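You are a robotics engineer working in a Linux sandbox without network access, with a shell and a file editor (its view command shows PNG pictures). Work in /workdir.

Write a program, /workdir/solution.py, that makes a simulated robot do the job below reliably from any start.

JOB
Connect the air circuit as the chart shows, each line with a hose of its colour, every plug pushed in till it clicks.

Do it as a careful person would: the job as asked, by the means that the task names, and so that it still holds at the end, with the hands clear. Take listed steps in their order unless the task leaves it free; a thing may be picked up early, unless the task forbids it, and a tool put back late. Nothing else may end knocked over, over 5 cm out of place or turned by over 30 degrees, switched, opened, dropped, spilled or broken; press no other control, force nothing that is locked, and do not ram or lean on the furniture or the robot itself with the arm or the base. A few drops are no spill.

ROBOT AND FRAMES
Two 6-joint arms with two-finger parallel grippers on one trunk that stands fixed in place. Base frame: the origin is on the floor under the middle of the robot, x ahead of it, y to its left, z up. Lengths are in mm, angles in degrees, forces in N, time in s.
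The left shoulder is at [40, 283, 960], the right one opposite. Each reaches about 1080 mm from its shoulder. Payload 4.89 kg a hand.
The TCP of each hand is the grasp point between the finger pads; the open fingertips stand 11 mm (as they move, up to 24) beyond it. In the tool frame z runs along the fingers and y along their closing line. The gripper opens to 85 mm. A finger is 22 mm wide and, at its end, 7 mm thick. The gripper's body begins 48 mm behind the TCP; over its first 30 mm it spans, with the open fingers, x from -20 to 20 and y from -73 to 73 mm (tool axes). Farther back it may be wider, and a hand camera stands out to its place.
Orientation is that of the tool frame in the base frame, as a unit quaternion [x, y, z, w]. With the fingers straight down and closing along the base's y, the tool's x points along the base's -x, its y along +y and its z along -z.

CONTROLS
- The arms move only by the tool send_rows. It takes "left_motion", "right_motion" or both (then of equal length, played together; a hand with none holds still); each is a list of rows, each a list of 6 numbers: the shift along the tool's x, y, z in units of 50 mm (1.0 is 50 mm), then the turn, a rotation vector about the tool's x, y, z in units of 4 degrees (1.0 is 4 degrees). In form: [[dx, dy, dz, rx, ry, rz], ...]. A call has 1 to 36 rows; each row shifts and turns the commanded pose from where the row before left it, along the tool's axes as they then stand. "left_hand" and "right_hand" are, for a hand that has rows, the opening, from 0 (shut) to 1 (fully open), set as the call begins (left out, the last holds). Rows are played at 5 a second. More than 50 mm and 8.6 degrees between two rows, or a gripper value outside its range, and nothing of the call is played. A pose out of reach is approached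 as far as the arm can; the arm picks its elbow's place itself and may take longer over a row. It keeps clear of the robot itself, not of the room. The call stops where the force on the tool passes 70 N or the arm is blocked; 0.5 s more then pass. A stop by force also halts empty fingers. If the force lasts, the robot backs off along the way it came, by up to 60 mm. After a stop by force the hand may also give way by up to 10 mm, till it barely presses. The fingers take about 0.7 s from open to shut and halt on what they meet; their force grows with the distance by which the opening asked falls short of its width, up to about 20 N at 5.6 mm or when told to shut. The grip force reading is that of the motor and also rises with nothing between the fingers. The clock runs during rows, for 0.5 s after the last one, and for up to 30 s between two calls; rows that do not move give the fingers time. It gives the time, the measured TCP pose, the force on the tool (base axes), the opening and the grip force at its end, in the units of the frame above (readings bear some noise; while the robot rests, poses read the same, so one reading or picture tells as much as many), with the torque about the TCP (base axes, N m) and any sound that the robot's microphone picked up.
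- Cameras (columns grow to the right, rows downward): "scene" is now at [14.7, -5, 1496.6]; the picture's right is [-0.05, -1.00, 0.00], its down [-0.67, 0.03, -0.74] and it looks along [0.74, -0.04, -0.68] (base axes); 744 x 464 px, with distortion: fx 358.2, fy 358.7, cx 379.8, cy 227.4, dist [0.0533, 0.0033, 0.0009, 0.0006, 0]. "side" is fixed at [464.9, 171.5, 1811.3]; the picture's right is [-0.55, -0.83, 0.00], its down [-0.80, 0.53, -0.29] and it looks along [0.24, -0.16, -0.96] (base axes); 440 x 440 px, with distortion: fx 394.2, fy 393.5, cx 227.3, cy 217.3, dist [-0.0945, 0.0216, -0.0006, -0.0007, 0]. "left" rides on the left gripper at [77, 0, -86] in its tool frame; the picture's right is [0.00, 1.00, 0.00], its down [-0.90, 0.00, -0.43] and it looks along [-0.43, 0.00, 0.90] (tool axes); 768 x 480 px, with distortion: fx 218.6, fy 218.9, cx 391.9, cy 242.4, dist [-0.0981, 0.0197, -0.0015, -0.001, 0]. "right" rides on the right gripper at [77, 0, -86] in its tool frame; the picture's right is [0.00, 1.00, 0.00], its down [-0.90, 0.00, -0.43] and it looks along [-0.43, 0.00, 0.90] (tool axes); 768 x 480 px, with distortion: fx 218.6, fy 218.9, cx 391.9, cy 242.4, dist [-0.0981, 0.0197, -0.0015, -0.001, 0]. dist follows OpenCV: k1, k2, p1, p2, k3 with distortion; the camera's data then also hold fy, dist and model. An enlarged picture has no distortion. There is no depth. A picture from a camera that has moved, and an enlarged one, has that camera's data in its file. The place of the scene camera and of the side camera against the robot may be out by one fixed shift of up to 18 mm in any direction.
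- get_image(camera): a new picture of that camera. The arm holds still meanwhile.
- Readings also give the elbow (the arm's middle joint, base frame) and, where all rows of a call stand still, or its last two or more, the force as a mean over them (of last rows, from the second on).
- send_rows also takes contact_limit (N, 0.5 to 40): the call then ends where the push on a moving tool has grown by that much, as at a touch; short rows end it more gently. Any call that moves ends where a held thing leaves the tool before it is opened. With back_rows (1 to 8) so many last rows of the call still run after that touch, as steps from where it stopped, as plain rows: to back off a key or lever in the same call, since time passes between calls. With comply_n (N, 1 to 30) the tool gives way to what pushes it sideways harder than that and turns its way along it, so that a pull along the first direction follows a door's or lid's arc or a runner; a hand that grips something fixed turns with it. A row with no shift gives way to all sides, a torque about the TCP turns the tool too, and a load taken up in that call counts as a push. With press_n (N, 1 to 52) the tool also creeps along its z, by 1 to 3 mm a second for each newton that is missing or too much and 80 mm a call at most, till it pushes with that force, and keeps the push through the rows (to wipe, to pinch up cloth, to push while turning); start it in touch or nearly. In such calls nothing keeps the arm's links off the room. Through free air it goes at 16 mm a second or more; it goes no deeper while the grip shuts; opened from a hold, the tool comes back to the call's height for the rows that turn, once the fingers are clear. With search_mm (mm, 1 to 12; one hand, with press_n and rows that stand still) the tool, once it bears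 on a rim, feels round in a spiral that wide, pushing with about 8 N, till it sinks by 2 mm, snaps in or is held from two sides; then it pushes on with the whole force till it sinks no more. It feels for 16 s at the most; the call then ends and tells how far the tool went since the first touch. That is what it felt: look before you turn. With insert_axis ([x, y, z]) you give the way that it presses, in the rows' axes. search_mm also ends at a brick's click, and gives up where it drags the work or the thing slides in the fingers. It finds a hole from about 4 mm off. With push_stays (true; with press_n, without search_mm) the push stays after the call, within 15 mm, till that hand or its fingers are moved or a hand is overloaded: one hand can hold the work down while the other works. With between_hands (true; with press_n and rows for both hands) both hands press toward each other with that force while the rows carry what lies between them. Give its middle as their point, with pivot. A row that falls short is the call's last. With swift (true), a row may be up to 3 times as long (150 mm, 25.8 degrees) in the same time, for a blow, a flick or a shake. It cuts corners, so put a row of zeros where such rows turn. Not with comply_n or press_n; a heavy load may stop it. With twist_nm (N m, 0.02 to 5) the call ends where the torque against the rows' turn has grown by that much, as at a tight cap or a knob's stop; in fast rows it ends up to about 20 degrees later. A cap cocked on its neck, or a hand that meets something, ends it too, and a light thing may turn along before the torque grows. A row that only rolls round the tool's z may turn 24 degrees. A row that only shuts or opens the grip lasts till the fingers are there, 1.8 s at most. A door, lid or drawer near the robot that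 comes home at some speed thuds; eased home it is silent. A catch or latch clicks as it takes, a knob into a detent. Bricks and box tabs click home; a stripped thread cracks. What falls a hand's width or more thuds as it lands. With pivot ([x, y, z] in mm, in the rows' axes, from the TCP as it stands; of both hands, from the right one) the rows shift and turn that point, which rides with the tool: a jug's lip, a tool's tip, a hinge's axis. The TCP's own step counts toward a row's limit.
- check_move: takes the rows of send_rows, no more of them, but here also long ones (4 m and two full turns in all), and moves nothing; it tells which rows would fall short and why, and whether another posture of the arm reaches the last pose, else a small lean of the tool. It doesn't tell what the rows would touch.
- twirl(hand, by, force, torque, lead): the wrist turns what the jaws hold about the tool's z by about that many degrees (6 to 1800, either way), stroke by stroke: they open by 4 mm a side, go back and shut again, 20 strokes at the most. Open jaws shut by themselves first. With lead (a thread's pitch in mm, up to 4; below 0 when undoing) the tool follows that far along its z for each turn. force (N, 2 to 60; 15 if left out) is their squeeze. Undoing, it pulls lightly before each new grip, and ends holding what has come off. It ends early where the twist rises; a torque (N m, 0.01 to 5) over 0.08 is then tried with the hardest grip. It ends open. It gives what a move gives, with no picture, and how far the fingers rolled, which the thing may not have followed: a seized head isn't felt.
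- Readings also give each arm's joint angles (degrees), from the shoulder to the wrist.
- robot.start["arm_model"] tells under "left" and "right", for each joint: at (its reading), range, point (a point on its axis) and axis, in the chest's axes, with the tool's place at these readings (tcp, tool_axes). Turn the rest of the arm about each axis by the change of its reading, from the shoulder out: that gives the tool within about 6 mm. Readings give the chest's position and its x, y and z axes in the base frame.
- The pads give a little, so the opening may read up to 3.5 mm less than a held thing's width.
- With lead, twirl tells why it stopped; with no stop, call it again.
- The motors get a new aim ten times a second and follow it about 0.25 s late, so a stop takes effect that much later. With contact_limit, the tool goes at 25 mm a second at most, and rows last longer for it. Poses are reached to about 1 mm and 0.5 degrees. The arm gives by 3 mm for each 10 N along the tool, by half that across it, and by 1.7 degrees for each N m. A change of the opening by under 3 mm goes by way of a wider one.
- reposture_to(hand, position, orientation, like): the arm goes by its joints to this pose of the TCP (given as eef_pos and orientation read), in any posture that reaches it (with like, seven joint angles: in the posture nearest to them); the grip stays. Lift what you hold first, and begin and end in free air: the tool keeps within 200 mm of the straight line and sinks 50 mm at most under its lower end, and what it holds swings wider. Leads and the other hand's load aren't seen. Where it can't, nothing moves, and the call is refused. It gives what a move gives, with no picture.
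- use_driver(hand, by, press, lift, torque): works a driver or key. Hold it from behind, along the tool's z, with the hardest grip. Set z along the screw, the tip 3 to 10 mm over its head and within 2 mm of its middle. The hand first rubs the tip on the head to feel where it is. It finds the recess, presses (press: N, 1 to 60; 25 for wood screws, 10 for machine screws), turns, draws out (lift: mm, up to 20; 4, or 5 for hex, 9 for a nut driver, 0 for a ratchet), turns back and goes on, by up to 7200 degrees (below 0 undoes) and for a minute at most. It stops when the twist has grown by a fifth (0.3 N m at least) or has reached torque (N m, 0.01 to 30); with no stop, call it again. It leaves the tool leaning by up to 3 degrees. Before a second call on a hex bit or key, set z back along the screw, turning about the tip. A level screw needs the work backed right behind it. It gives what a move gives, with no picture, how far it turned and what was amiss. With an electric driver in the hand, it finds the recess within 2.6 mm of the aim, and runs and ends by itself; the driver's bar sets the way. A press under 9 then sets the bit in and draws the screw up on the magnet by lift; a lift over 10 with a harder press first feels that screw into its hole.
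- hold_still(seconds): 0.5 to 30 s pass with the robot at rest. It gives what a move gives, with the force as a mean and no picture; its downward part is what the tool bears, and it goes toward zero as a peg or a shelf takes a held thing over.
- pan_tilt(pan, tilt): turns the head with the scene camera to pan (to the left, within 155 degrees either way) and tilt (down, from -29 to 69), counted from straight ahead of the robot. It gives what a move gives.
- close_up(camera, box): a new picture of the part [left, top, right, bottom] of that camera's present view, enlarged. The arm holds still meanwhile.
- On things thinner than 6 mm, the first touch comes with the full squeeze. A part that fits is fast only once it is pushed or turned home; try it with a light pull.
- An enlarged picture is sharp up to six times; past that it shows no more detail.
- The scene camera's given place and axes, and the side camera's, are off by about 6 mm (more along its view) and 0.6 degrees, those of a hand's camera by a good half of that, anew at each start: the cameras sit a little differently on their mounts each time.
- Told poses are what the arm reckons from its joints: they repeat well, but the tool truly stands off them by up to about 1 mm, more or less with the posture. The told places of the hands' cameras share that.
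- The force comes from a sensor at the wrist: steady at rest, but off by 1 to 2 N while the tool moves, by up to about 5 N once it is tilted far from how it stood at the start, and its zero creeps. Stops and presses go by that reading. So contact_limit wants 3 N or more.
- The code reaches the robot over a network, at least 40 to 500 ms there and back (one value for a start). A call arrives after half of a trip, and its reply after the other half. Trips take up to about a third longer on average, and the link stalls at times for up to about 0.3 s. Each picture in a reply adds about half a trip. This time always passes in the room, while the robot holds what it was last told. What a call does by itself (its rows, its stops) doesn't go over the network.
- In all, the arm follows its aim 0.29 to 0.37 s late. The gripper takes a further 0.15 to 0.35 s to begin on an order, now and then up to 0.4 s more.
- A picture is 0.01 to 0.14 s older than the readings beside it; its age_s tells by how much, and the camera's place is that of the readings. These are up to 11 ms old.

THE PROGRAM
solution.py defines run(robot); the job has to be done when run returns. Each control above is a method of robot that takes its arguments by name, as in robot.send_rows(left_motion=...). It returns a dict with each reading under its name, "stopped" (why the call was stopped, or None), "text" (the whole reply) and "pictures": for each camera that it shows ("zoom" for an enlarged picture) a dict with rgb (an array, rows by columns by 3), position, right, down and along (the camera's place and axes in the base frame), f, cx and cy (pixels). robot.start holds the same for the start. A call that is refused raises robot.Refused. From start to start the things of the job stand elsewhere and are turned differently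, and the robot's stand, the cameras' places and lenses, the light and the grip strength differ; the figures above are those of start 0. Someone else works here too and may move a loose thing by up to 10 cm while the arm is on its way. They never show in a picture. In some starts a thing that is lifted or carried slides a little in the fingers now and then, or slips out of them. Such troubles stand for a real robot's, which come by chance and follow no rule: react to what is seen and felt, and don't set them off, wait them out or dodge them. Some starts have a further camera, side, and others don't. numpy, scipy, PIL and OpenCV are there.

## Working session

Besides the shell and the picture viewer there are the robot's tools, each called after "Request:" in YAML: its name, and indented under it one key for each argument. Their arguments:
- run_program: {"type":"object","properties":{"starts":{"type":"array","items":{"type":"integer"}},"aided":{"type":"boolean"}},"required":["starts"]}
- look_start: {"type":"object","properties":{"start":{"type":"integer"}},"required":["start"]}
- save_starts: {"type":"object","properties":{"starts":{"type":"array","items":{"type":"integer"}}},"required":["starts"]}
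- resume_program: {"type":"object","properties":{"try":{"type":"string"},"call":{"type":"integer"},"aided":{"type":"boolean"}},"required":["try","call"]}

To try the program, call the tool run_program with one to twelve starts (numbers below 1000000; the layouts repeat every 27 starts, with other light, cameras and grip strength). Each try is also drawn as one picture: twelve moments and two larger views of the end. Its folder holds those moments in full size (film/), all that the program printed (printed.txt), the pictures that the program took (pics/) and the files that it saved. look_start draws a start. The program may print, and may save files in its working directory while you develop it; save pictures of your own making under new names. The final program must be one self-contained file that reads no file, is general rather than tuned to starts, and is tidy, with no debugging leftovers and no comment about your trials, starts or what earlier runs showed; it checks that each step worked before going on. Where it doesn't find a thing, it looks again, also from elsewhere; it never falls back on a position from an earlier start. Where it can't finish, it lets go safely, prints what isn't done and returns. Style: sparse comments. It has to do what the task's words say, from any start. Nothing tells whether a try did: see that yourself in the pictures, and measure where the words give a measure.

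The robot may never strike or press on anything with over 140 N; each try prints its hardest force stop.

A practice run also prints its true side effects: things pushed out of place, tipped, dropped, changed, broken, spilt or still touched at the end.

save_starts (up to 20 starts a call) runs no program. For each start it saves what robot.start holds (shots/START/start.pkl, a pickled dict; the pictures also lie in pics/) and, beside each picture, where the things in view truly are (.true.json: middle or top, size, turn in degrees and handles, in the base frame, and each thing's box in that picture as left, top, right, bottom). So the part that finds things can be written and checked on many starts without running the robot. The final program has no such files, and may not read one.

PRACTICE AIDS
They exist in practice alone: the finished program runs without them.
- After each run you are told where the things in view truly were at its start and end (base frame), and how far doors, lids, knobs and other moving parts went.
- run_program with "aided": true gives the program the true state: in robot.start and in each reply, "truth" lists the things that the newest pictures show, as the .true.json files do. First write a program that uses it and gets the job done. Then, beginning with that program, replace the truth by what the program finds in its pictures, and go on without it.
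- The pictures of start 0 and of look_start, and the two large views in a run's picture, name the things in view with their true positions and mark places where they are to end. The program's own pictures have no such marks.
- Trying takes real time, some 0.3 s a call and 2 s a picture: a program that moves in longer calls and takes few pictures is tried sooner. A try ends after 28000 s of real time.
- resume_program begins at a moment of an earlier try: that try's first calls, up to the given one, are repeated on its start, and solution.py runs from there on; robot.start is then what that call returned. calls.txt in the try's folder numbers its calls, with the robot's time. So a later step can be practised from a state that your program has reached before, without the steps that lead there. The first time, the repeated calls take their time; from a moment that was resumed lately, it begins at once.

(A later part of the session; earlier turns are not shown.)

Request:
run_program:
  starts: [9,6,24,0,10,18,20,26]

```text
start 9: the program ran to its end; ended at 1217 s after 489 calls; force stops 0; side effects: none; picture: runs/012_start9/film.png
truly, at the start (base frame, mm): air hose middle [793.0, -285.0, 745.0]; hose plug middle [812.0, -113.0, 747.0], turned -10.0 degrees; hose plug middle [792.0, -458.0, 747.0], turned -178.0 degrees; air hose middle [639.0, 162.0, 744.0]; hose plug middle [611.0, 333.0, 747.0], turned 10.0 degrees; hose plug middle [669.0, -9.0, 747.0], turned -170.0 degrees; air hose middle [751.0, 322.0, 744.0]; hose plug middle [753.0, 495.0, 747.0], turned -1.0 degrees; hose plug middle [745.0, 149.0, 747.0], turned 179.0 degrees; air hose middle [831.0, 192.0, 744.0]; hose plug middle [838.0, 366.0, 747.0], turned -2.0 degrees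; hose plug middle [827.0, 19.0, 747.0], turned 178.0 degrees; air hose middle [830.0, -243.0, 744.0]; hose plug middle [789.0, -75.0, 747.0], turned 9.0 degrees; hose plug middle [868.0, -412.0, 747.0], turned -168.0 degrees
truly, at the end (base frame, mm): air hose middle [763.0, 293.0, 774.0]; hose plug middle [843.0, 220.0, 778.0], turned 90.0 degrees; hose plug middle [843.0, 350.0, 778.0], turned 90.0 degrees; air hose middle [752.0, 113.0, 768.0]; hose plug middle [843.0, 180.0, 778.0], turned -90.0 degrees; hose plug middle [842.0, 50.0, 778.0], turned -90.0 degrees; air hose middle [769.0, 199.0, 768.0]; hose plug middle [843.0, 309.0, 778.0], turned -89.0 degrees; hose plug middle [842.0, 90.0, 778.0], turned -91.0 degrees; air hose middle [759.0, -74.0, 780.0]; hose plug middle [842.0, 9.0, 778.0], turned 117.0 degrees; hose plug middle [842.0, -120.0, 778.0], turned 89.0 degrees; air hose middle [764.0, -135.0, 766.0]; hose plug middle [842.0, -31.0, 778.0], turned -90.0 degrees; hose plug middle [842.0, -220.0, 778.0], turned -90.0 degrees
Trying anew, since the fingers came down on something.
Trying anew, since another hose is in the fingers' way.
Trying anew, since the hose is not where it was seen.
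Trying anew, since another hose is in the fingers' way.
Trying anew, since the hose is not where it was seen.
Trying anew, since the plug sits badly in the fingers.
Trying anew, since the hose is not where it was seen.
Trying anew, since the hose is not where it was seen.
Trying anew, since the hose is not where it was seen.

start 6: the program ran to its end; ended at 1525 s after 659 calls; force stops 0; side effects: none; picture: runs/012_start6/film.png
truly, at the start (base frame, mm): air hose middle [856.0, -403.0, 744.0]; hose plug middle [853.0, -229.0, 747.0], turned 0.0 degrees; hose plug middle [855.0, -576.0, 747.0], turned -179.0 degrees; air hose middle [692.0, 110.0, 744.0]; hose plug middle [716.0, 282.0, 747.0], turned -7.0 degrees; hose plug middle [672.0, -62.0, 747.0], turned 173.0 degrees; air hose middle [869.0, 122.0, 744.0]; hose plug middle [850.0, 295.0, 747.0], turned 7.0 degrees; hose plug middle [885.0, -50.0, 747.0], turned -174.0 degrees; air hose middle [865.0, 22.0, 744.0]; hose plug middle [846.0, 194.0, 747.0], turned 9.0 degrees; hose plug middle [882.0, -151.0, 747.0], turned -175.0 degrees; air hose middle [838.0, -250.0, 744.0]; hose plug middle [829.0, -77.0, 747.0], turned 3.0 degrees; hose plug middle [845.0, -424.0, 747.0], turned -178.0 degrees
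truly, at the end (base frame, mm): air hose middle [797.0, -80.0, 767.0]; hose plug middle [891.0, 29.0, 778.0], turned -90.0 degrees; hose plug middle [798.0, -245.0, 750.0], turned -164.0 degrees; air hose middle [801.0, 134.0, 769.0]; hose plug middle [893.0, 200.0, 778.0], turned -90.0 degrees; hose plug middle [892.0, 70.0, 778.0], turned -90.0 degrees; air hose middle [818.0, 49.0, 769.0]; hose plug middle [893.0, 159.0, 778.0], turned -90.0 degrees; hose plug middle [892.0, -60.0, 778.0], turned -91.0 degrees; air hose middle [802.0, -205.0, 767.0]; hose plug middle [892.0, -140.0, 778.0], turned 90.0 degrees; hose plug middle [892.0, -271.0, 778.0], turned 91.0 degrees; air hose middle [812.0, -272.0, 763.0]; hose plug middle [892.0, -180.0, 778.0], turned -90.0 degrees; hose plug middle [891.0, -370.0, 778.0], turned -91.0 degrees
een.
Trying anew, since the hose is not where it was seen.
Trying anew, since the hose is not where it was seen.
Trying anew, since the hose is not where it was seen.
Trying anew, since the hose is not where it was seen.
Trying anew, since the hose is not where it was seen.
Trying anew, since another hose is in the fingers' way.
Trying anew, since the hose is not where it was seen.
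Trying anew, since the hose is not where it was seen.
Trying anew, since another hose is in the fingers' way.
Trying anew, since another hose is in the fingers' way.
Trying anew, since another hose is in the fingers' way.
Trying anew, since another hose is in the fingers' way.
Trying anew, since another hose is in the fingers' way.
Trying anew, since another hose is in the fingers' way.
Trying anew, since another hose is in the fingers' way.
Trying anew, since another hose is in the fingers' way.
Trying anew, since another hose is in the fingers' way.
Trying anew, since another hose is in the fingers' way.
Trying anew, since another hose is in the fingers' way.
Trying anew, since another hose is in the fingers' way.
Trying anew, since another hose is in the fingers' way.
Trying anew, since another hose is in the fingers' way.
Trying anew, since another hose is in the fingers' way.
Trying anew, since another hose is in the fingers' way.
Trying anew, since another hose is in the fingers' way.
Trying anew, since another hose is in the fingers' way.
Trying anew, since another hose is in the fingers' way.
Trying anew, since another hose is in the fingers' way.
Trying anew, since another hose is in the fingers' way.
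Trying anew, since another hose is in the fingers' way.
Trying anew, since another hose is in the fingers' way.
Trying anew, since another hose is in the fingers' way.
Trying anew, since another hose is in the fingers' way.
Trying anew, since another hose is in the fingers' way.
Trying anew, since another hose is in the fingers' way.
Trying anew, since another hose is in the fingers' way.
Trying anew, since another hose is in the fingers' way.
Trying anew, since another hose is in the fingers' way.
Trying anew, since another hose is in the fingers' way.
Trying anew, since another hose is in the fingers' way.
Trying anew, since another hose is in the fingers' way.
Trying anew, since another hose is in the fingers' way.
Trying anew, since another hose is in the fingers' way.
Trying anew, since another hose is in the fingers' way.
Not done: blue from MANIFOLD B to CONTROL 1.

start 24: the program ran to its end; ended at 717 s after 311 calls; force stops 0; side effects: none; picture: runs/012_start24/film.png
truly, at the start (base frame, mm): air hose middle [863.0, -258.0, 745.0]; hose plug middle [856.0, -85.0, 747.0], turned -5.0 degrees; hose plug middle [889.0, -429.0, 747.0], turned -166.0 degrees; air hose middle [664.0, 45.0, 744.0]; hose plug middle [668.0, 219.0, 747.0], turned -1.0 degrees; hose plug middle [663.0, -128.0, 747.0], turned 179.0 degrees; air hose middle [825.0, 186.0, 744.0]; hose plug middle [850.0, 358.0, 747.0], turned -9.0 degrees; hose plug middle [798.0, 15.0, 747.0], turned 171.0 degrees; air hose middle [722.0, 110.0, 744.0]; hose plug middle [730.0, 283.0, 747.0], turned -2.0 degrees; hose plug middle [717.0, -63.0, 747.0], turned 178.0 degrees; air hose middle [836.0, -339.0, 744.0]; hose plug middle [784.0, -174.0, 747.0], turned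 14.0 degrees; hose plug middle [895.0, -502.0, 747.0], turned -159.0 degrees
truly, at the end (base frame, mm): air hose middle [803.0, -23.0, 772.0]; hose plug middle [892.0, 30.0, 778.0], turned -91.0 degrees; hose plug middle [892.0, -100.0, 779.0], turned -92.0 degrees; air hose middle [802.0, 134.0, 767.0]; hose plug middle [892.0, 200.0, 778.0], turned -90.0 degrees; hose plug middle [892.0, 70.0, 778.0], turned -90.0 degrees; air hose middle [818.0, 52.0, 768.0]; hose plug middle [893.0, 160.0, 778.0], turned -90.0 degrees; hose plug middle [892.0, -59.0, 778.0], turned -92.0 degrees; air hose middle [802.0, -206.0, 769.0]; hose plug middle [892.0, -140.0, 778.0], turned -90.0 degrees; hose plug middle [892.0, -270.0, 778.0], turned -90.0 degrees; air hose middle [811.0, -275.0, 768.0]; hose plug middle [892.0, -180.0, 778.0], turned -89.0 degrees; hose plug middle [892.0, -370.0, 778.0], turned -90.0 degrees
Trying anew, since the right hand does not reach its place.

start 0: the program ran to its end; ended at 1174 s after 457 calls; force stops 0; side effects: none; picture: runs/012_start0/film.png
truly, at the start (base frame, mm): air hose middle [772.0, -179.0, 744.0]; hose plug middle [825.0, -13.0, 747.0], turned -19.0 degrees; hose plug middle [719.0, -344.0, 747.0], turned 163.0 degrees; air hose middle [768.0, 283.0, 745.0]; hose plug middle [778.0, 455.0, 747.0], turned 1.0 degrees; hose plug middle [728.0, 115.0, 748.0], turned 158.0 degrees; air hose middle [794.0, 195.0, 745.0]; hose plug middle [872.0, 350.0, 747.0], turned -21.0 degrees; hose plug middle [694.0, 55.0, 747.0], turned 138.0 degrees; air hose middle [763.0, 43.0, 744.0]; hose plug middle [728.0, 213.0, 747.0], turned 10.0 degrees; hose plug middle [817.0, -121.0, 747.0], turned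 -157.0 degrees; air hose middle [730.0, -259.0, 744.0]; hose plug middle [713.0, -86.0, 747.0], turned 5.0 degrees; hose plug middle [745.0, -432.0, 747.0], turned -175.0 degrees
truly, at the end (base frame, mm): air hose middle [792.0, -85.0, 760.0]; hose plug middle [827.0, 11.0, 749.0], turned -179.0 degrees; hose plug middle [842.0, -50.0, 778.0], turned -90.0 degrees; air hose middle [752.0, 185.0, 769.0]; hose plug middle [843.0, 250.0, 778.0], turned -90.0 degrees; hose plug middle [842.0, 119.0, 778.0], turned -89.0 degrees; air hose middle [784.0, 98.0, 775.0]; hose plug middle [842.0, 209.0, 778.0], turned -91.0 degrees; hose plug middle [842.0, -10.0, 778.0], turned -92.0 degrees; air hose middle [775.0, -131.0, 772.0]; hose plug middle [842.0, -90.0, 778.0], turned 91.0 degrees; hose plug middle [842.0, -220.0, 778.0], turned -92.0 degrees; air hose middle [763.0, -218.0, 765.0]; hose plug middle [842.0, -130.0, 778.0], turned -90.0 degrees; hose plug middle [842.0, -320.0, 778.0], turned -91.0 degrees
Trying anew, since another hose is in the fingers' way.
Trying anew, since the hose is not where it was seen.
Trying anew, since the hose is not where it was seen.
Trying anew, since the hose is not where it was seen.
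Trying anew, since the hose is not where it was seen.
Trying anew, since the hose is not where it was seen.
Trying anew, since the hose is not where it was seen.
Trying anew, since the hose is not where it was seen.
Trying anew, since the hose is not where it was seen.
Trying anew, since the hose is not where it was seen.
Trying anew, since the hose is not where it was seen.
Trying anew, since the hose is not where it was seen.
Trying anew, since the hose is not where it was seen.
Trying anew, since the fingers closed on 0.0 mm.
Stopped, since no hose can be taken.
Not done: blue from MANIFOLD B to CONTROL 1.

start 10: the program ran to its end; ended at 805 s after 363 calls; force stops 0; side effects: none; picture: runs/012_start10/film.png
truly, at the start (base frame, mm): air hose middle [794.0, -278.0, 746.0]; hose plug middle [828.0, -108.0, 747.0], turned 167.0 degrees; hose plug middle [786.0, -451.0, 747.0], turned -1.0 degrees; air hose middle [754.0, 346.0, 744.0]; hose plug middle [726.0, 517.0, 747.0], turned 10.0 degrees; hose plug middle [785.0, 175.0, 747.0], turned -170.0 degrees; air hose middle [822.0, 207.0, 744.0]; hose plug middle [806.0, 380.0, 747.0], turned 5.0 degrees; hose plug middle [834.0, 34.0, 747.0], turned -175.0 degrees; air hose middle [653.0, 229.0, 744.0]; hose plug middle [629.0, 401.0, 747.0], turned 9.0 degrees; hose plug middle [681.0, 57.0, 747.0], turned -171.0 degrees; air hose middle [769.0, -162.0, 746.0]; hose plug middle [752.0, 9.0, 747.0], turned -3.0 degrees; hose plug middle [819.0, -327.0, 748.0], turned -157.0 degrees
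truly, at the end (base frame, mm): air hose middle [752.0, 117.0, 771.0]; hose plug middle [842.0, 180.0, 778.0], turned -88.0 degrees; hose plug middle [842.0, 50.0, 778.0], turned 90.0 degrees; air hose middle [753.0, 278.0, 773.0]; hose plug middle [843.0, 350.0, 778.0], turned 91.0 degrees; hose plug middle [843.0, 219.0, 778.0], turned 90.0 degrees; air hose middle [769.0, 200.0, 769.0]; hose plug middle [842.0, 309.0, 778.0], turned -89.0 degrees; hose plug middle [842.0, 90.0, 778.0], turned -90.0 degrees; air hose middle [760.0, -125.0, 770.0]; hose plug middle [842.0, -30.0, 778.0], turned -90.0 degrees; hose plug middle [842.0, -220.0, 778.0], turned -90.0 degrees; air hose middle [752.0, -58.0, 766.0]; hose plug middle [842.0, 10.0, 778.0], turned -90.0 degrees; hose plug middle [842.0, -120.0, 778.0], turned -91.0 degrees
Trying anew, since the hose is held back.

start 18: the program ran to its end; ended at 997 s after 442 calls; force stops 0; side effects: none; picture: runs/012_start18/film.png
truly, at the start (base frame, mm): air hose middle [816.0, -265.0, 744.0]; hose plug middle [829.0, -92.0, 747.0], turned -5.0 degrees; hose plug middle [799.0, -438.0, 747.0], turned 175.0 degrees; air hose middle [671.0, 151.0, 744.0]; hose plug middle [659.0, 324.0, 747.0], turned 4.0 degrees; hose plug middle [686.0, -22.0, 747.0], turned -176.0 degrees; air hose middle [800.0, 219.0, 744.0]; hose plug middle [813.0, 392.0, 747.0], turned -5.0 degrees; hose plug middle [784.0, 46.0, 747.0], turned 175.0 degrees; air hose middle [833.0, 305.0, 744.0]; hose plug middle [832.0, 478.0, 747.0], turned 1.0 degrees; hose plug middle [837.0, 131.0, 747.0], turned -179.0 degrees; air hose middle [684.0, -214.0, 744.0]; hose plug middle [634.0, -48.0, 747.0], turned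 16.0 degrees; hose plug middle [731.0, -381.0, 747.0], turned -164.0 degrees
truly, at the end (base frame, mm): air hose middle [755.0, 248.0, 770.0]; hose plug middle [842.0, 300.0, 778.0], turned -91.0 degrees; hose plug middle [843.0, 170.0, 778.0], turned -90.0 degrees; air hose middle [763.0, 37.0, 777.0]; hose plug middle [843.0, 130.0, 778.0], turned -90.0 degrees; hose plug middle [842.0, 0.0, 778.0], turned -90.0 degrees; air hose middle [775.0, 141.0, 765.0]; hose plug middle [841.0, 259.0, 778.0], turned -91.0 degrees; hose plug middle [842.0, 41.0, 778.0], turned -92.0 degrees; air hose middle [761.0, -175.0, 774.0]; hose plug middle [842.0, -80.0, 778.0], turned -88.0 degrees; hose plug middle [842.0, -270.0, 778.0], turned -84.0 degrees; air hose middle [754.0, -98.0, 767.0]; hose plug middle [842.0, -40.0, 778.0], turned -90.0 degrees; hose plug middle [842.0, -170.0, 778.0], turned -90.0 degrees
Trying anew, since the plug is not where it was seen.
Trying anew, since the plug is not where it was seen.

start 20: the program ran to its end; ended at 1063 s after 510 calls; force stops 0; side effects: none; picture: runs/012_start20/film.png
truly, at the start (base frame, mm): air hose middle [828.0, -173.0, 744.0]; hose plug middle [830.0, 1.0, 747.0], turned -1.0 degrees; hose plug middle [823.0, -346.0, 747.0], turned 179.0 degrees; air hose middle [627.0, 225.0, 744.0]; hose plug middle [639.0, 398.0, 747.0], turned -4.0 degrees; hose plug middle [617.0, 52.0, 747.0], turned 176.0 degrees; air hose middle [851.0, 370.0, 744.0]; hose plug middle [872.0, 543.0, 747.0], turned -8.0 degrees; hose plug middle [827.0, 199.0, 747.0], turned 172.0 degrees; air hose middle [686.0, 338.0, 744.0]; hose plug middle [681.0, 512.0, 747.0], turned 2.0 degrees; hose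 plug middle [695.0, 165.0, 747.0], turned -178.0 degrees; air hose middle [774.0, -149.0, 744.0]; hose plug middle [794.0, 23.0, 747.0], turned -7.0 degrees; hose plug middle [750.0, -321.0, 747.0], turned 173.0 degrees
truly, at the end (base frame, mm): air hose middle [762.0, -178.0, 745.0]; hose plug middle [778.0, -7.0, 747.0], turned -18.0 degrees; hose plug middle [763.0, -351.0, 747.0], turned 180.0 degrees; air hose middle [751.0, 334.0, 769.0]; hose plug middle [842.0, 400.0, 778.0], turned -90.0 degrees; hose plug middle [842.0, 270.0, 778.0], turned -91.0 degrees; air hose middle [778.0, 240.0, 774.0]; hose plug middle [842.0, 360.0, 778.0], turned -87.0 degrees; hose plug middle [842.0, 141.0, 778.0], turned -92.0 degrees; air hose middle [752.0, -6.0, 768.0]; hose plug middle [842.0, 60.0, 778.0], turned -90.0 degrees; hose plug middle [842.0, -70.0, 778.0], turned -90.0 degrees; air hose middle [754.0, -148.0, 744.0]; hose plug middle [771.0, 22.0, 747.0], turned -16.0 degrees; hose plug middle [750.0, -322.0, 747.0], turned 175.0 degrees
.
Trying anew, since another hose is in the fingers' way.
Trying anew, since another hose is in the fingers' way.
Trying anew, since another hose is in the fingers' way.
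Trying anew, since another hose is in the fingers' way.
Trying anew, since another hose is in the fingers' way.
Trying anew, since another hose is in the fingers' way.
Trying anew, since another hose is in the fingers' way.
Trying anew, since another hose is in the fingers' way.
Trying anew, since another hose is in the fingers' way.
Trying anew, since another hose is in the fingers' way.
Trying anew, since another hose is in the fingers' way.
Trying anew, since another hose is in the fingers' way.
Trying anew, since another hose is in the fingers' way.
Trying anew, since another hose is in the fingers' way.
Trying anew, since another hose is in the fingers' way.
Trying anew, since another hose is in the fingers' way.
Trying anew, since another hose is in the fingers' way.
Trying anew, since another hose is in the fingers' way.
Trying anew, since another hose is in the fingers' way.
Trying anew, since another hose is in the fingers' way.
Trying anew, since another hose is in the fingers' way.
Trying anew, since another hose is in the fingers' way.
Trying anew, since another hose is in the fingers' way.
Trying anew, since another hose is in the fingers' way.
Trying anew, since another hose is in the fingers' way.
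Trying anew, since another hose is in the fingers' way.
Trying anew, since another hose is in the fingers' way.
Trying anew, since another hose is in the fingers' way.
Trying anew, since another hose is in the fingers' way.
Trying anew, since another hose is in the fingers' way.
Trying anew, since another hose is in the fingers' way.
Trying anew, since another hose is in the fingers' way.
Trying anew, since another hose is in the fingers' way.
Trying anew, since another hose is in the fingers' way.
Trying anew, since another hose is in the fingers' way.
Trying anew, since another hose is in the fingers' way.
Trying anew, since another hose is in the fingers' way.
Trying anew, since another hose is in the fingers' way.
Trying anew, since another hose is in the fingers' way.
Trying anew, since another hose is in the fingers' way.
Trying anew, since another hose is in the fingers' way.
Trying anew, since another hose is in the fingers' way.
Trying anew, since another hose is in the fingers' way.
Not done: blue from MANIFOLD B to CONTROL 1.
Not done: red from CONTROL 2 to CYLINDER IN.

start 26: the program ran to its end; ended at 706 s after 292 calls; force stops 0; side effects: none; picture: runs/012_start26/film.png
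truly, at the start (base frame, mm): air hose middle [760.0, -318.0, 744.0]; hose plug middle [718.0, -149.0, 747.0], turned 14.0 degrees; hose plug middle [798.0, -487.0, 747.0], turned -166.0 degrees; air hose middle [634.0, 188.0, 744.0]; hose plug middle [619.0, 361.0, 747.0], turned 5.0 degrees; hose plug middle [651.0, 15.0, 747.0], turned -175.0 degrees; air hose middle [782.0, 239.0, 744.0]; hose plug middle [776.0, 412.0, 747.0], turned 1.0 degrees; hose plug middle [784.0, 65.0, 747.0], turned -179.0 degrees; air hose middle [706.0, 196.0, 744.0]; hose plug middle [708.0, 370.0, 747.0], turned 0.0 degrees; hose plug middle [707.0, 22.0, 747.0], turned 180.0 degrees; air hose middle [780.0, -130.0, 745.0]; hose plug middle [822.0, 37.0, 747.0], turned -11.0 degrees; hose plug middle [709.0, -287.0, 748.0], turned 150.0 degrees
truly, at the end (base frame, mm): air hose middle [760.0, 85.0, 776.0]; hose plug middle [842.0, 0.0, 778.0], turned -90.0 degrees; hose plug middle [843.0, 130.0, 778.0], turned -90.0 degrees; air hose middle [751.0, 234.0, 769.0]; hose plug middle [843.0, 300.0, 778.0], turned -90.0 degrees; hose plug middle [842.0, 170.0, 778.0], turned -91.0 degrees; air hose middle [769.0, 148.0, 769.0]; hose plug middle [843.0, 259.0, 778.0], turned -89.0 degrees; hose plug middle [842.0, 40.0, 778.0], turned -90.0 degrees; air hose middle [752.0, -106.0, 769.0]; hose plug middle [842.0, -40.0, 778.0], turned -90.0 degrees; hose plug middle [842.0, -170.0, 778.0], turned -90.0 degrees; air hose middle [761.0, -175.0, 768.0]; hose plug middle [842.0, -80.0, 778.0], turned -90.0 degrees; hose plug middle [842.0, -270.0, 778.0], turned -91.0 degrees
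Trying anew, since the hose is not where it was seen.
```

```bash
cd /workdir; wc -l src/*.py dev/*.py; cat build.sh; ls runs; cat src/a_geom.py
```

```text
   331 src/a_geom.py
   291 src/b_see.py
   166 src/c_arm.py
   285 src/d_plan.py
   434 src/e_job.py
    74 dev/base.py
    56 dev/debug.py
    33 dev/fit0.py
    13 dev/mont.py
    19 dev/offline.py
    10 dev/show.py
  1506 dev/sol.py
  3218 total
#!/bin/bash
cd /workdir
cat src/a_geom.py src/b_see.py src/c_arm.py src/d_plan.py src/e_job.py > solution.py
if [ "$1" != final ]; then cat dev/debug.py >> solution.py; fi
python3 -c "import solution" && wc -l solution.py
002_start1
004_start0
005_start0
006_start0
007_start0
008_start0
008_start1
008_start2
009_start11
009_start14
009_start21
009_start23
009_start26
009_start3
009_start5
009_start9
010_start0
011_start2
011_start26
012_start0
012_start10
012_start18
012_start20
012_start24
012_start26
012_start6
012_start9
"""Connects the air circuit: reads the chart, then plugs in one hose end after the other."""
import contextlib
import copy
import itertools
from dataclasses import dataclass

import cv2
import numpy as np
from scipy import ndimage
from scipy.optimize import least_squares
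from scipy.spatial import cKDTree
from scipy.spatial.transform import Rotation

UP = np.array([0.0, 0.0, 1.0])
HANDS = ("left", "right")
COLOURS = ("blue", "yellow", "red")

# Sizes of the parts in mm. Rail frame: x into the ports, y to the left, origin
# on the line of the ports' mouths, in the middle of the control valve.
PORT_NAMES = ("START 1", "START 2", "MANIFOLD A", "MANIFOLD B", "CONTROL 14",
              "CONTROL 1", "CONTROL 4", "CONTROL 2", "CYLINDER OUT", "CYLINDER IN")
PORT_Y = np.array([320, 280, 190, 150, 60, 20, -20, -60, -150, -250.0])
PORT_HEIGHT = 38.0
BENCH_HEIGHT = 740.0
RING_RADIUS, RING_DEPTH = 7.8, 4.0
# Along a plug, from the middle of its coloured sleeve.
SLEEVE_RADIUS, SLEEVE_HALF, BOOT_RADIUS = 7.0, 12.0, 4.6
BOOT_END, COLLAR_END, STEM_END = -20.0, 15.0, 29.0
HOSE_RADIUS, HOSE_LENGTH, LOOP_SAG = 3.0, 300.0, 16.0


class Trouble(Exception):
    """A step did not work out."""


class Snag(Trouble):
    """What the hand carries is held back."""


def unit(v):
    v = np.asarray(v, float)
    return v / np.linalg.norm(v, axis=-1, keepdims=True)


def wrap(angle):
    return (angle + 180.0) % 360.0 - 180.0


def heading(yaw):
    a = np.radians(yaw)
    return np.stack([np.cos(a), np.sin(a), np.zeros_like(a)], -1)


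def yaw_of(v):
    v = np.asarray(v)
    return np.degrees(np.arctan2(v[..., 1], v[..., 0]))


def turn(yaw, pitch=0.0):
    """Axes whose x points along yaw and rises by pitch."""
    a, b = np.radians(yaw), np.radians(pitch)
    ca, sa, cb, sb = np.cos(a), np.sin(a), np.cos(b), np.sin(b)
    return np.array([[ca * cb, -sa, -ca * sb], [sa * cb, ca, -sa * sb], [sb, 0.0, cb]])


def spin(vector):
    return Rotation.from_rotvec(np.radians(vector)).as_matrix()


def tool_axes(yaw, lean=0.0, roll=0.0):
    """Fingers down, leaning toward yaw, closing across it; the camera trails behind."""
    return turn(yaw) @ spin([roll, 0, 0]) @ turn(0, lean) @ np.diag([-1.0, 1.0, -1.0])


def lattice(*axes):
    return np.stack(np.meshgrid(*axes, indexing="ij"), -1).reshape(-1, len(axes)).astype(float)


# ---------------------------------------------------------------- pictures

class View:
    """A picture with its camera."""

    def __init__(self, pic):
        self.rgb = np.asarray(pic["rgb"])
        self.pos = np.array(pic["position"], float)
        self.axes = np.column_stack([pic["right"], pic["down"], pic["along"]]).astype(float)
        self.f = np.array([pic["f"], pic.get("fy", pic["f"])], float)
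        self.centre = np.array([pic["cx"], pic["cy"]], float)
        self.dist = None if pic.get("dist") is None else np.array(pic["dist"], float)

    def placed(self, pos, axes):
        view = copy.copy(self)
        view.pos, view.axes = pos, axes
        return view

    def project(self, points):
        q = (np.asarray(points, float) - self.pos) @ self.axes
        n = q[..., :2] / np.maximum(q[..., 2:], 1.0)
        if self.dist is not None:
            r2 = (n * n).sum(-1, keepdims=True)
            n = n * (1 + self.dist[0] * r2 + self.dist[1] * r2 * r2)
        return self.centre + n * self.f

    def rays(self, pixels):
        n = bent = (np.asarray(pixels, float) - self.centre) / self.f
        if self.dist is not None:
            for _ in range(8):
                r2 = (n * n).sum(-1, keepdims=True)
                n = bent / (1 + self.dist[0] * r2 + self.dist[1] * r2 * r2)
        return n @ self.axes[:, :2].T + self.axes[:, 2]

    def at_height(self, pixels, z):
        d = self.rays(pixels)
        return self.pos + d * (z - self.pos[2]) / np.minimum(d[..., 2:], -1e-3)

    def scale(self, points):
        """Pixels to the mm at these points."""
        return self.f[0] / ((np.asarray(points) - self.pos) @ self.axes[:, 2])

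    def shows(self, points, margin=2):
        u = self.project(points)
        return ((u > margin) & (u < np.array(self.rgb.shape[1::-1]) - 1 - margin)).all(-1)

    def cover(self, points):
        """Mask of the convex body with these corners."""
        mask = np.zeros(self.rgb.shape[:2], np.uint8)
        pixels = np.clip(self.project(points), -1e4, 1e4).round().astype(np.int32)
        cv2.fillConvexPoly(mask, cv2.convexHull(pixels), 1)
        return mask > 0

    def darkness(self):
        return -np.log(blur(self.rgb.max(2), 1.0) + 8)


def blur(image, sigma):
    return cv2.GaussianBlur(image.astype(np.float32), (0, 0), sigma)


def sample(image, pixels):
    return ndimage.map_coordinates(image, [pixels[..., 1], pixels[..., 0]], order=1, mode="nearest")


def rim(view, points, tangents, inside):
    """Pixels of contour points, and their normals away from the inside."""
    u = view.project(points)
    t = view.project(points + 0.1 * tangents) - u
    n = unit(np.c_[t[:, 1], -t[:, 0]] + 1e-9)
    return u, n * np.sign(((u - view.project(inside)) * n).sum(1) + 1e-9)[:, None]


def cylinder_rim(view, origin, axes, radius, x0, x1, count=12):
    eye = (view.pos - origin) @ axes
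    mid = np.arctan2(eye[2], eye[1])
    half = np.arccos(min(1.0, radius / np.hypot(eye[1], eye[2])))
    t = np.linspace(-1, 1, count + 2)[1:-1]
    arcs = [mid + np.pi + t * (np.pi - half) if seen else mid + t * half
            for seen in (eye[0] < x0, eye[0] > x1)]
    side = np.linspace(x0, x1, max(2, int((x1 - x0) / 2)) + 2)[1:-1]
    a = np.concatenate(arcs + [np.full(len(side), mid + s * half) for s in (-1, 1)])
    x = np.concatenate([np.full(count, x0), np.full(count, x1), side, side])
    tangents = np.c_[0 * a, -np.sin(a), np.cos(a)]
    tangents[2 * count:] = (1, 0, 0)
    points = np.c_[x, radius * np.cos(a), radius * np.sin(a)]
    return rim(view, origin + points @ axes.T, tangents @ axes.T, origin + axes[:, 0] * (x0 + x1) / 2)


def join_rims(rims):
    return tuple(np.vstack(part) for part in zip(*rims))


def outline_contrast(image, outline, x, gap):
    """How far the image falls across the outline, on average."""
    u, n = outline(x)
    return np.clip(sample(image, u - gap * n) - sample(image, u + gap * n), -0.5, 0.5).mean()


def seek_outline(image, outline, guesses, span, gap, cap):
    """The guess and pixel shift at which the image falls most steeply across the outline."""
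    step = max(1, int(gap * 0.7))
    shifts = lattice(*(np.arange(-s, s + 1, step) for s in span)).astype(int)
    top = np.array(image.shape[::-1]) - 1
    best = (-np.inf, None, None)
    for guess in guesses:
        u, n = outline(guess)
        inner, outer = (np.clip((u + s * gap * n).round().astype(int) + shifts[:, None], 0, top) for s in (-1, 1))
        fall = image[inner[..., 1], inner[..., 0]] - image[outer[..., 1], outer[..., 0]]
        score = np.clip(fall, -cap, cap).mean(1)
        if score.max() > best[0]:
            best = (score.max(), np.array(guess, float), u + shifts[score.argmax()])
    _, guess, pixels = best
    return least_squares(lambda x: np.r_[(outline(x)[0] - pixels).ravel(), x - guess], guess).x


def fit_outline(shots, x, reaches, spread, sharp, prior=None):
    """Draws outlines onto the falling edges of their images. Gives the fit and the share that matches."""
    x = np.array(x, float)
    prior = x.copy() if prior is None else np.array(prior, float)
    for reach in reaches:
        found = []
        for image, outline in shots:
            u, n = outline(x)
            s = np.arange(-reach, reach + 0.01, 0.25)
            slope = -np.gradient(sample(image, u[:, None] + s[:, None] * n[:, None]), 0.25, axis=1)
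            k = (slope * np.exp(-0.5 * (s / reach) ** 2)).argmax(1)
            weight = np.clip(slope[np.arange(len(k)), k] / sharp, 0, 1)
            seen = ((u > 3) & (u < np.array(image.shape[::-1]) - 4)).all(1)
            weight[(k == 0) | (k == len(s) - 1) | ~seen] = 0
            found.append((outline, u + s[k, None] * n, n, weight, seen))

        def misses(p):
            return np.concatenate([((outline(p)[0] - edge) * n).sum(1) for outline, edge, n, _, _ in found])

        weight, seen = (np.concatenate([f[i] for f in found]) for i in (3, 4))
        soft = max(0.7, reach / 5)

        def residuals(p):
            r = misses(p) * weight
            return np.r_[np.sign(r) * soft * np.sqrt(np.log1p((r / soft) ** 2)), (p - prior) / spread]

        x = x + least_squares(lambda d: residuals(x + d), np.zeros(len(x)), max_nfev=12).x
    good = (np.abs(misses(x)) < 1.5) & (weight > 0.5)
    return x, good.sum() / max(seen.sum(), 1)


# ---------------------------------------------------------------- hand camera and rail

def finger_contour():
    """Edges of the fully open pads in the tool frame, with tangents and inner points."""
    rows = []
    for side in (-1, 1):
        inner, outer, middle = side * 42.7, side * 50.1, (0, side * 47, -5)
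        rows += [((x, inner, 10.6), (1, 0, 0), middle) for x in np.linspace(-4, 4, 8)]
        rows += [((-11, inner, z), (0, 0, 1), middle) for z in np.linspace(-12, 2, 8)]
        rows += [((10.1, side * y, 8.5), (0, 1, 0), middle) for y in np.linspace(44, 48.5, 8)]
        rows += [((11, outer, z), (0, 0, 1), middle) for z in np.linspace(0, 4, 4)]
    return [np.array(part, float) for part in zip(*rows)]


def fit_mount(view):
    """Corrects a hand camera, given in the tool frame, by the sight of its open fingers."""
    contour = finger_contour()

    def camera(x):
        return view.placed(view.pos + x[:3], view.axes @ spin([0, 0, x[3]]))

    def outline(x):
        return rim(camera(x), *contour)

    image = view.darkness()
    depths = [np.r_[d * unit(-view.pos), 0] for d in np.arange(-9, 9.1, 1.5)]
    x = seek_outline(image, outline, depths, (50, 50), 3, 0.4)
    x, match = fit_outline([(image, outline)], x, (6, 4, 3, 3), (10, 10, 10, 0.5), 0.04, np.zeros(4))
    return camera(x), match


@dataclass
class Rail:
    origin: np.ndarray
    yaw: float

    @property
    def table(self):
        return self.origin[2] - PORT_HEIGHT

    def world(self, points):
        return self.origin + np.asarray(points, float) @ turn(self.yaw).T

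    def local(self, points):
        return (np.asarray(points, float) - self.origin) @ turn(self.yaw)

    def port(self, index, x=0.0):
        return self.world([x, PORT_Y[index], 0])

    def pose(self):
        return np.r_[self.origin, self.yaw]


def ring_outline(view, ports):
    def outline(x):
        axes = turn(x[3])
        return join_rims(cylinder_rim(view, x[:3] + axes[:, 1] * PORT_Y[i], axes, RING_RADIUS, 0, RING_DEPTH)
                         for i in ports)
    return outline


def valve_candidates(view):
    """Rough places of the solid blue patches at bench height, the likeliest first."""
    blue = (colour_scores(view.rgb, np.ones(3))["blue"] > 0.5).astype(np.uint8)
    blue = cv2.morphologyEx(blue, cv2.MORPH_CLOSE, np.ones((3, 3)))
    blue = cv2.morphologyEx(blue, cv2.MORPH_OPEN, np.ones((5, 5)))
    _, _, stats, centres = cv2.connectedComponentsWithStats(blue)
    places = view.at_height(centres[1:], BENCH_HEIGHT + 50)
    sizes = stats[1:, 2:4] / view.scale(places)[:, None]
    misfit = np.abs(np.log(sizes / (170, 65))).sum(1)
    return [places[i] for i in np.argsort(misfit) if misfit[i] < 1.5]


def find_rail(view, valve):
    """The rail in a picture of its whole length, from the rough place of the control valve."""
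    outline = ring_outline(view, range(len(PORT_Y)))
    image = view.darkness()
    scale = view.scale(valve)
    guesses = [np.r_[view.pos + (valve - view.pos) * far - turn(yaw) @ [35, 0, 10], yaw]
               for far in np.arange(0.88, 1.125, 0.015) for yaw in np.arange(-16, 16.1, 1.0)]
    coarse = lambda x: tuple(part[::4] for part in outline(x))
    x = seek_outline(blur(image, 1.0), coarse, guesses, (int(16 * scale), int(18 * scale)), 3, 0.5)
    x, match = fit_outline([(image, outline)], x, (4, 3, 2.5), (20, 20, 20, 3), 0.04)
    return Rail(x[:3], x[3]), match


def fit_ports(view, rail, ports):
    """The rail as a close picture of some of its ports shows it."""
    outline = ring_outline(view, ports)
    image = view.darkness()
    middle = rail.world([0, PORT_Y[ports].mean(), 0])
    scale = view.scale(middle)
    guesses = [rail.pose() + np.r_[d * unit(middle - view.pos), 0] for d in np.arange(-30, 31, 3)]
    coarse = lambda x: tuple(part[::2] for part in outline(x))
    x = seek_outline(blur(image, 1.0), coarse, guesses, (int(19 * scale), int(35 * scale)), 4, 0.4)
    x, match = fit_outline([(image, outline)], x, (7, 4, 3, 2.5), (30, 30, 30, 1.5), 0.04)
    return Rail(x[:3], x[3]), match


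def colour_scores(rgb, grey, sigma=0.8):
    """For each hose colour, how purely each pixel has it (about 0 for grey, 1 at most)."""
    r, g, b = np.moveaxis(blur(rgb, sigma) * (np.mean(grey) / grey).astype(np.float32), 2, 0)
    top = np.maximum(np.maximum(r, g), b) + 10
    return {"blue": np.minimum(b - r, 3.5 * (b - g)) / top,
            "yellow": 0.75 * np.minimum(np.minimum(r, 1.25 * g) - b, 4 * (g - 0.5 * r)) / top,
            "red": np.minimum(r - b, 1.6 * (r - g) - 0.35 * r) / top}
```

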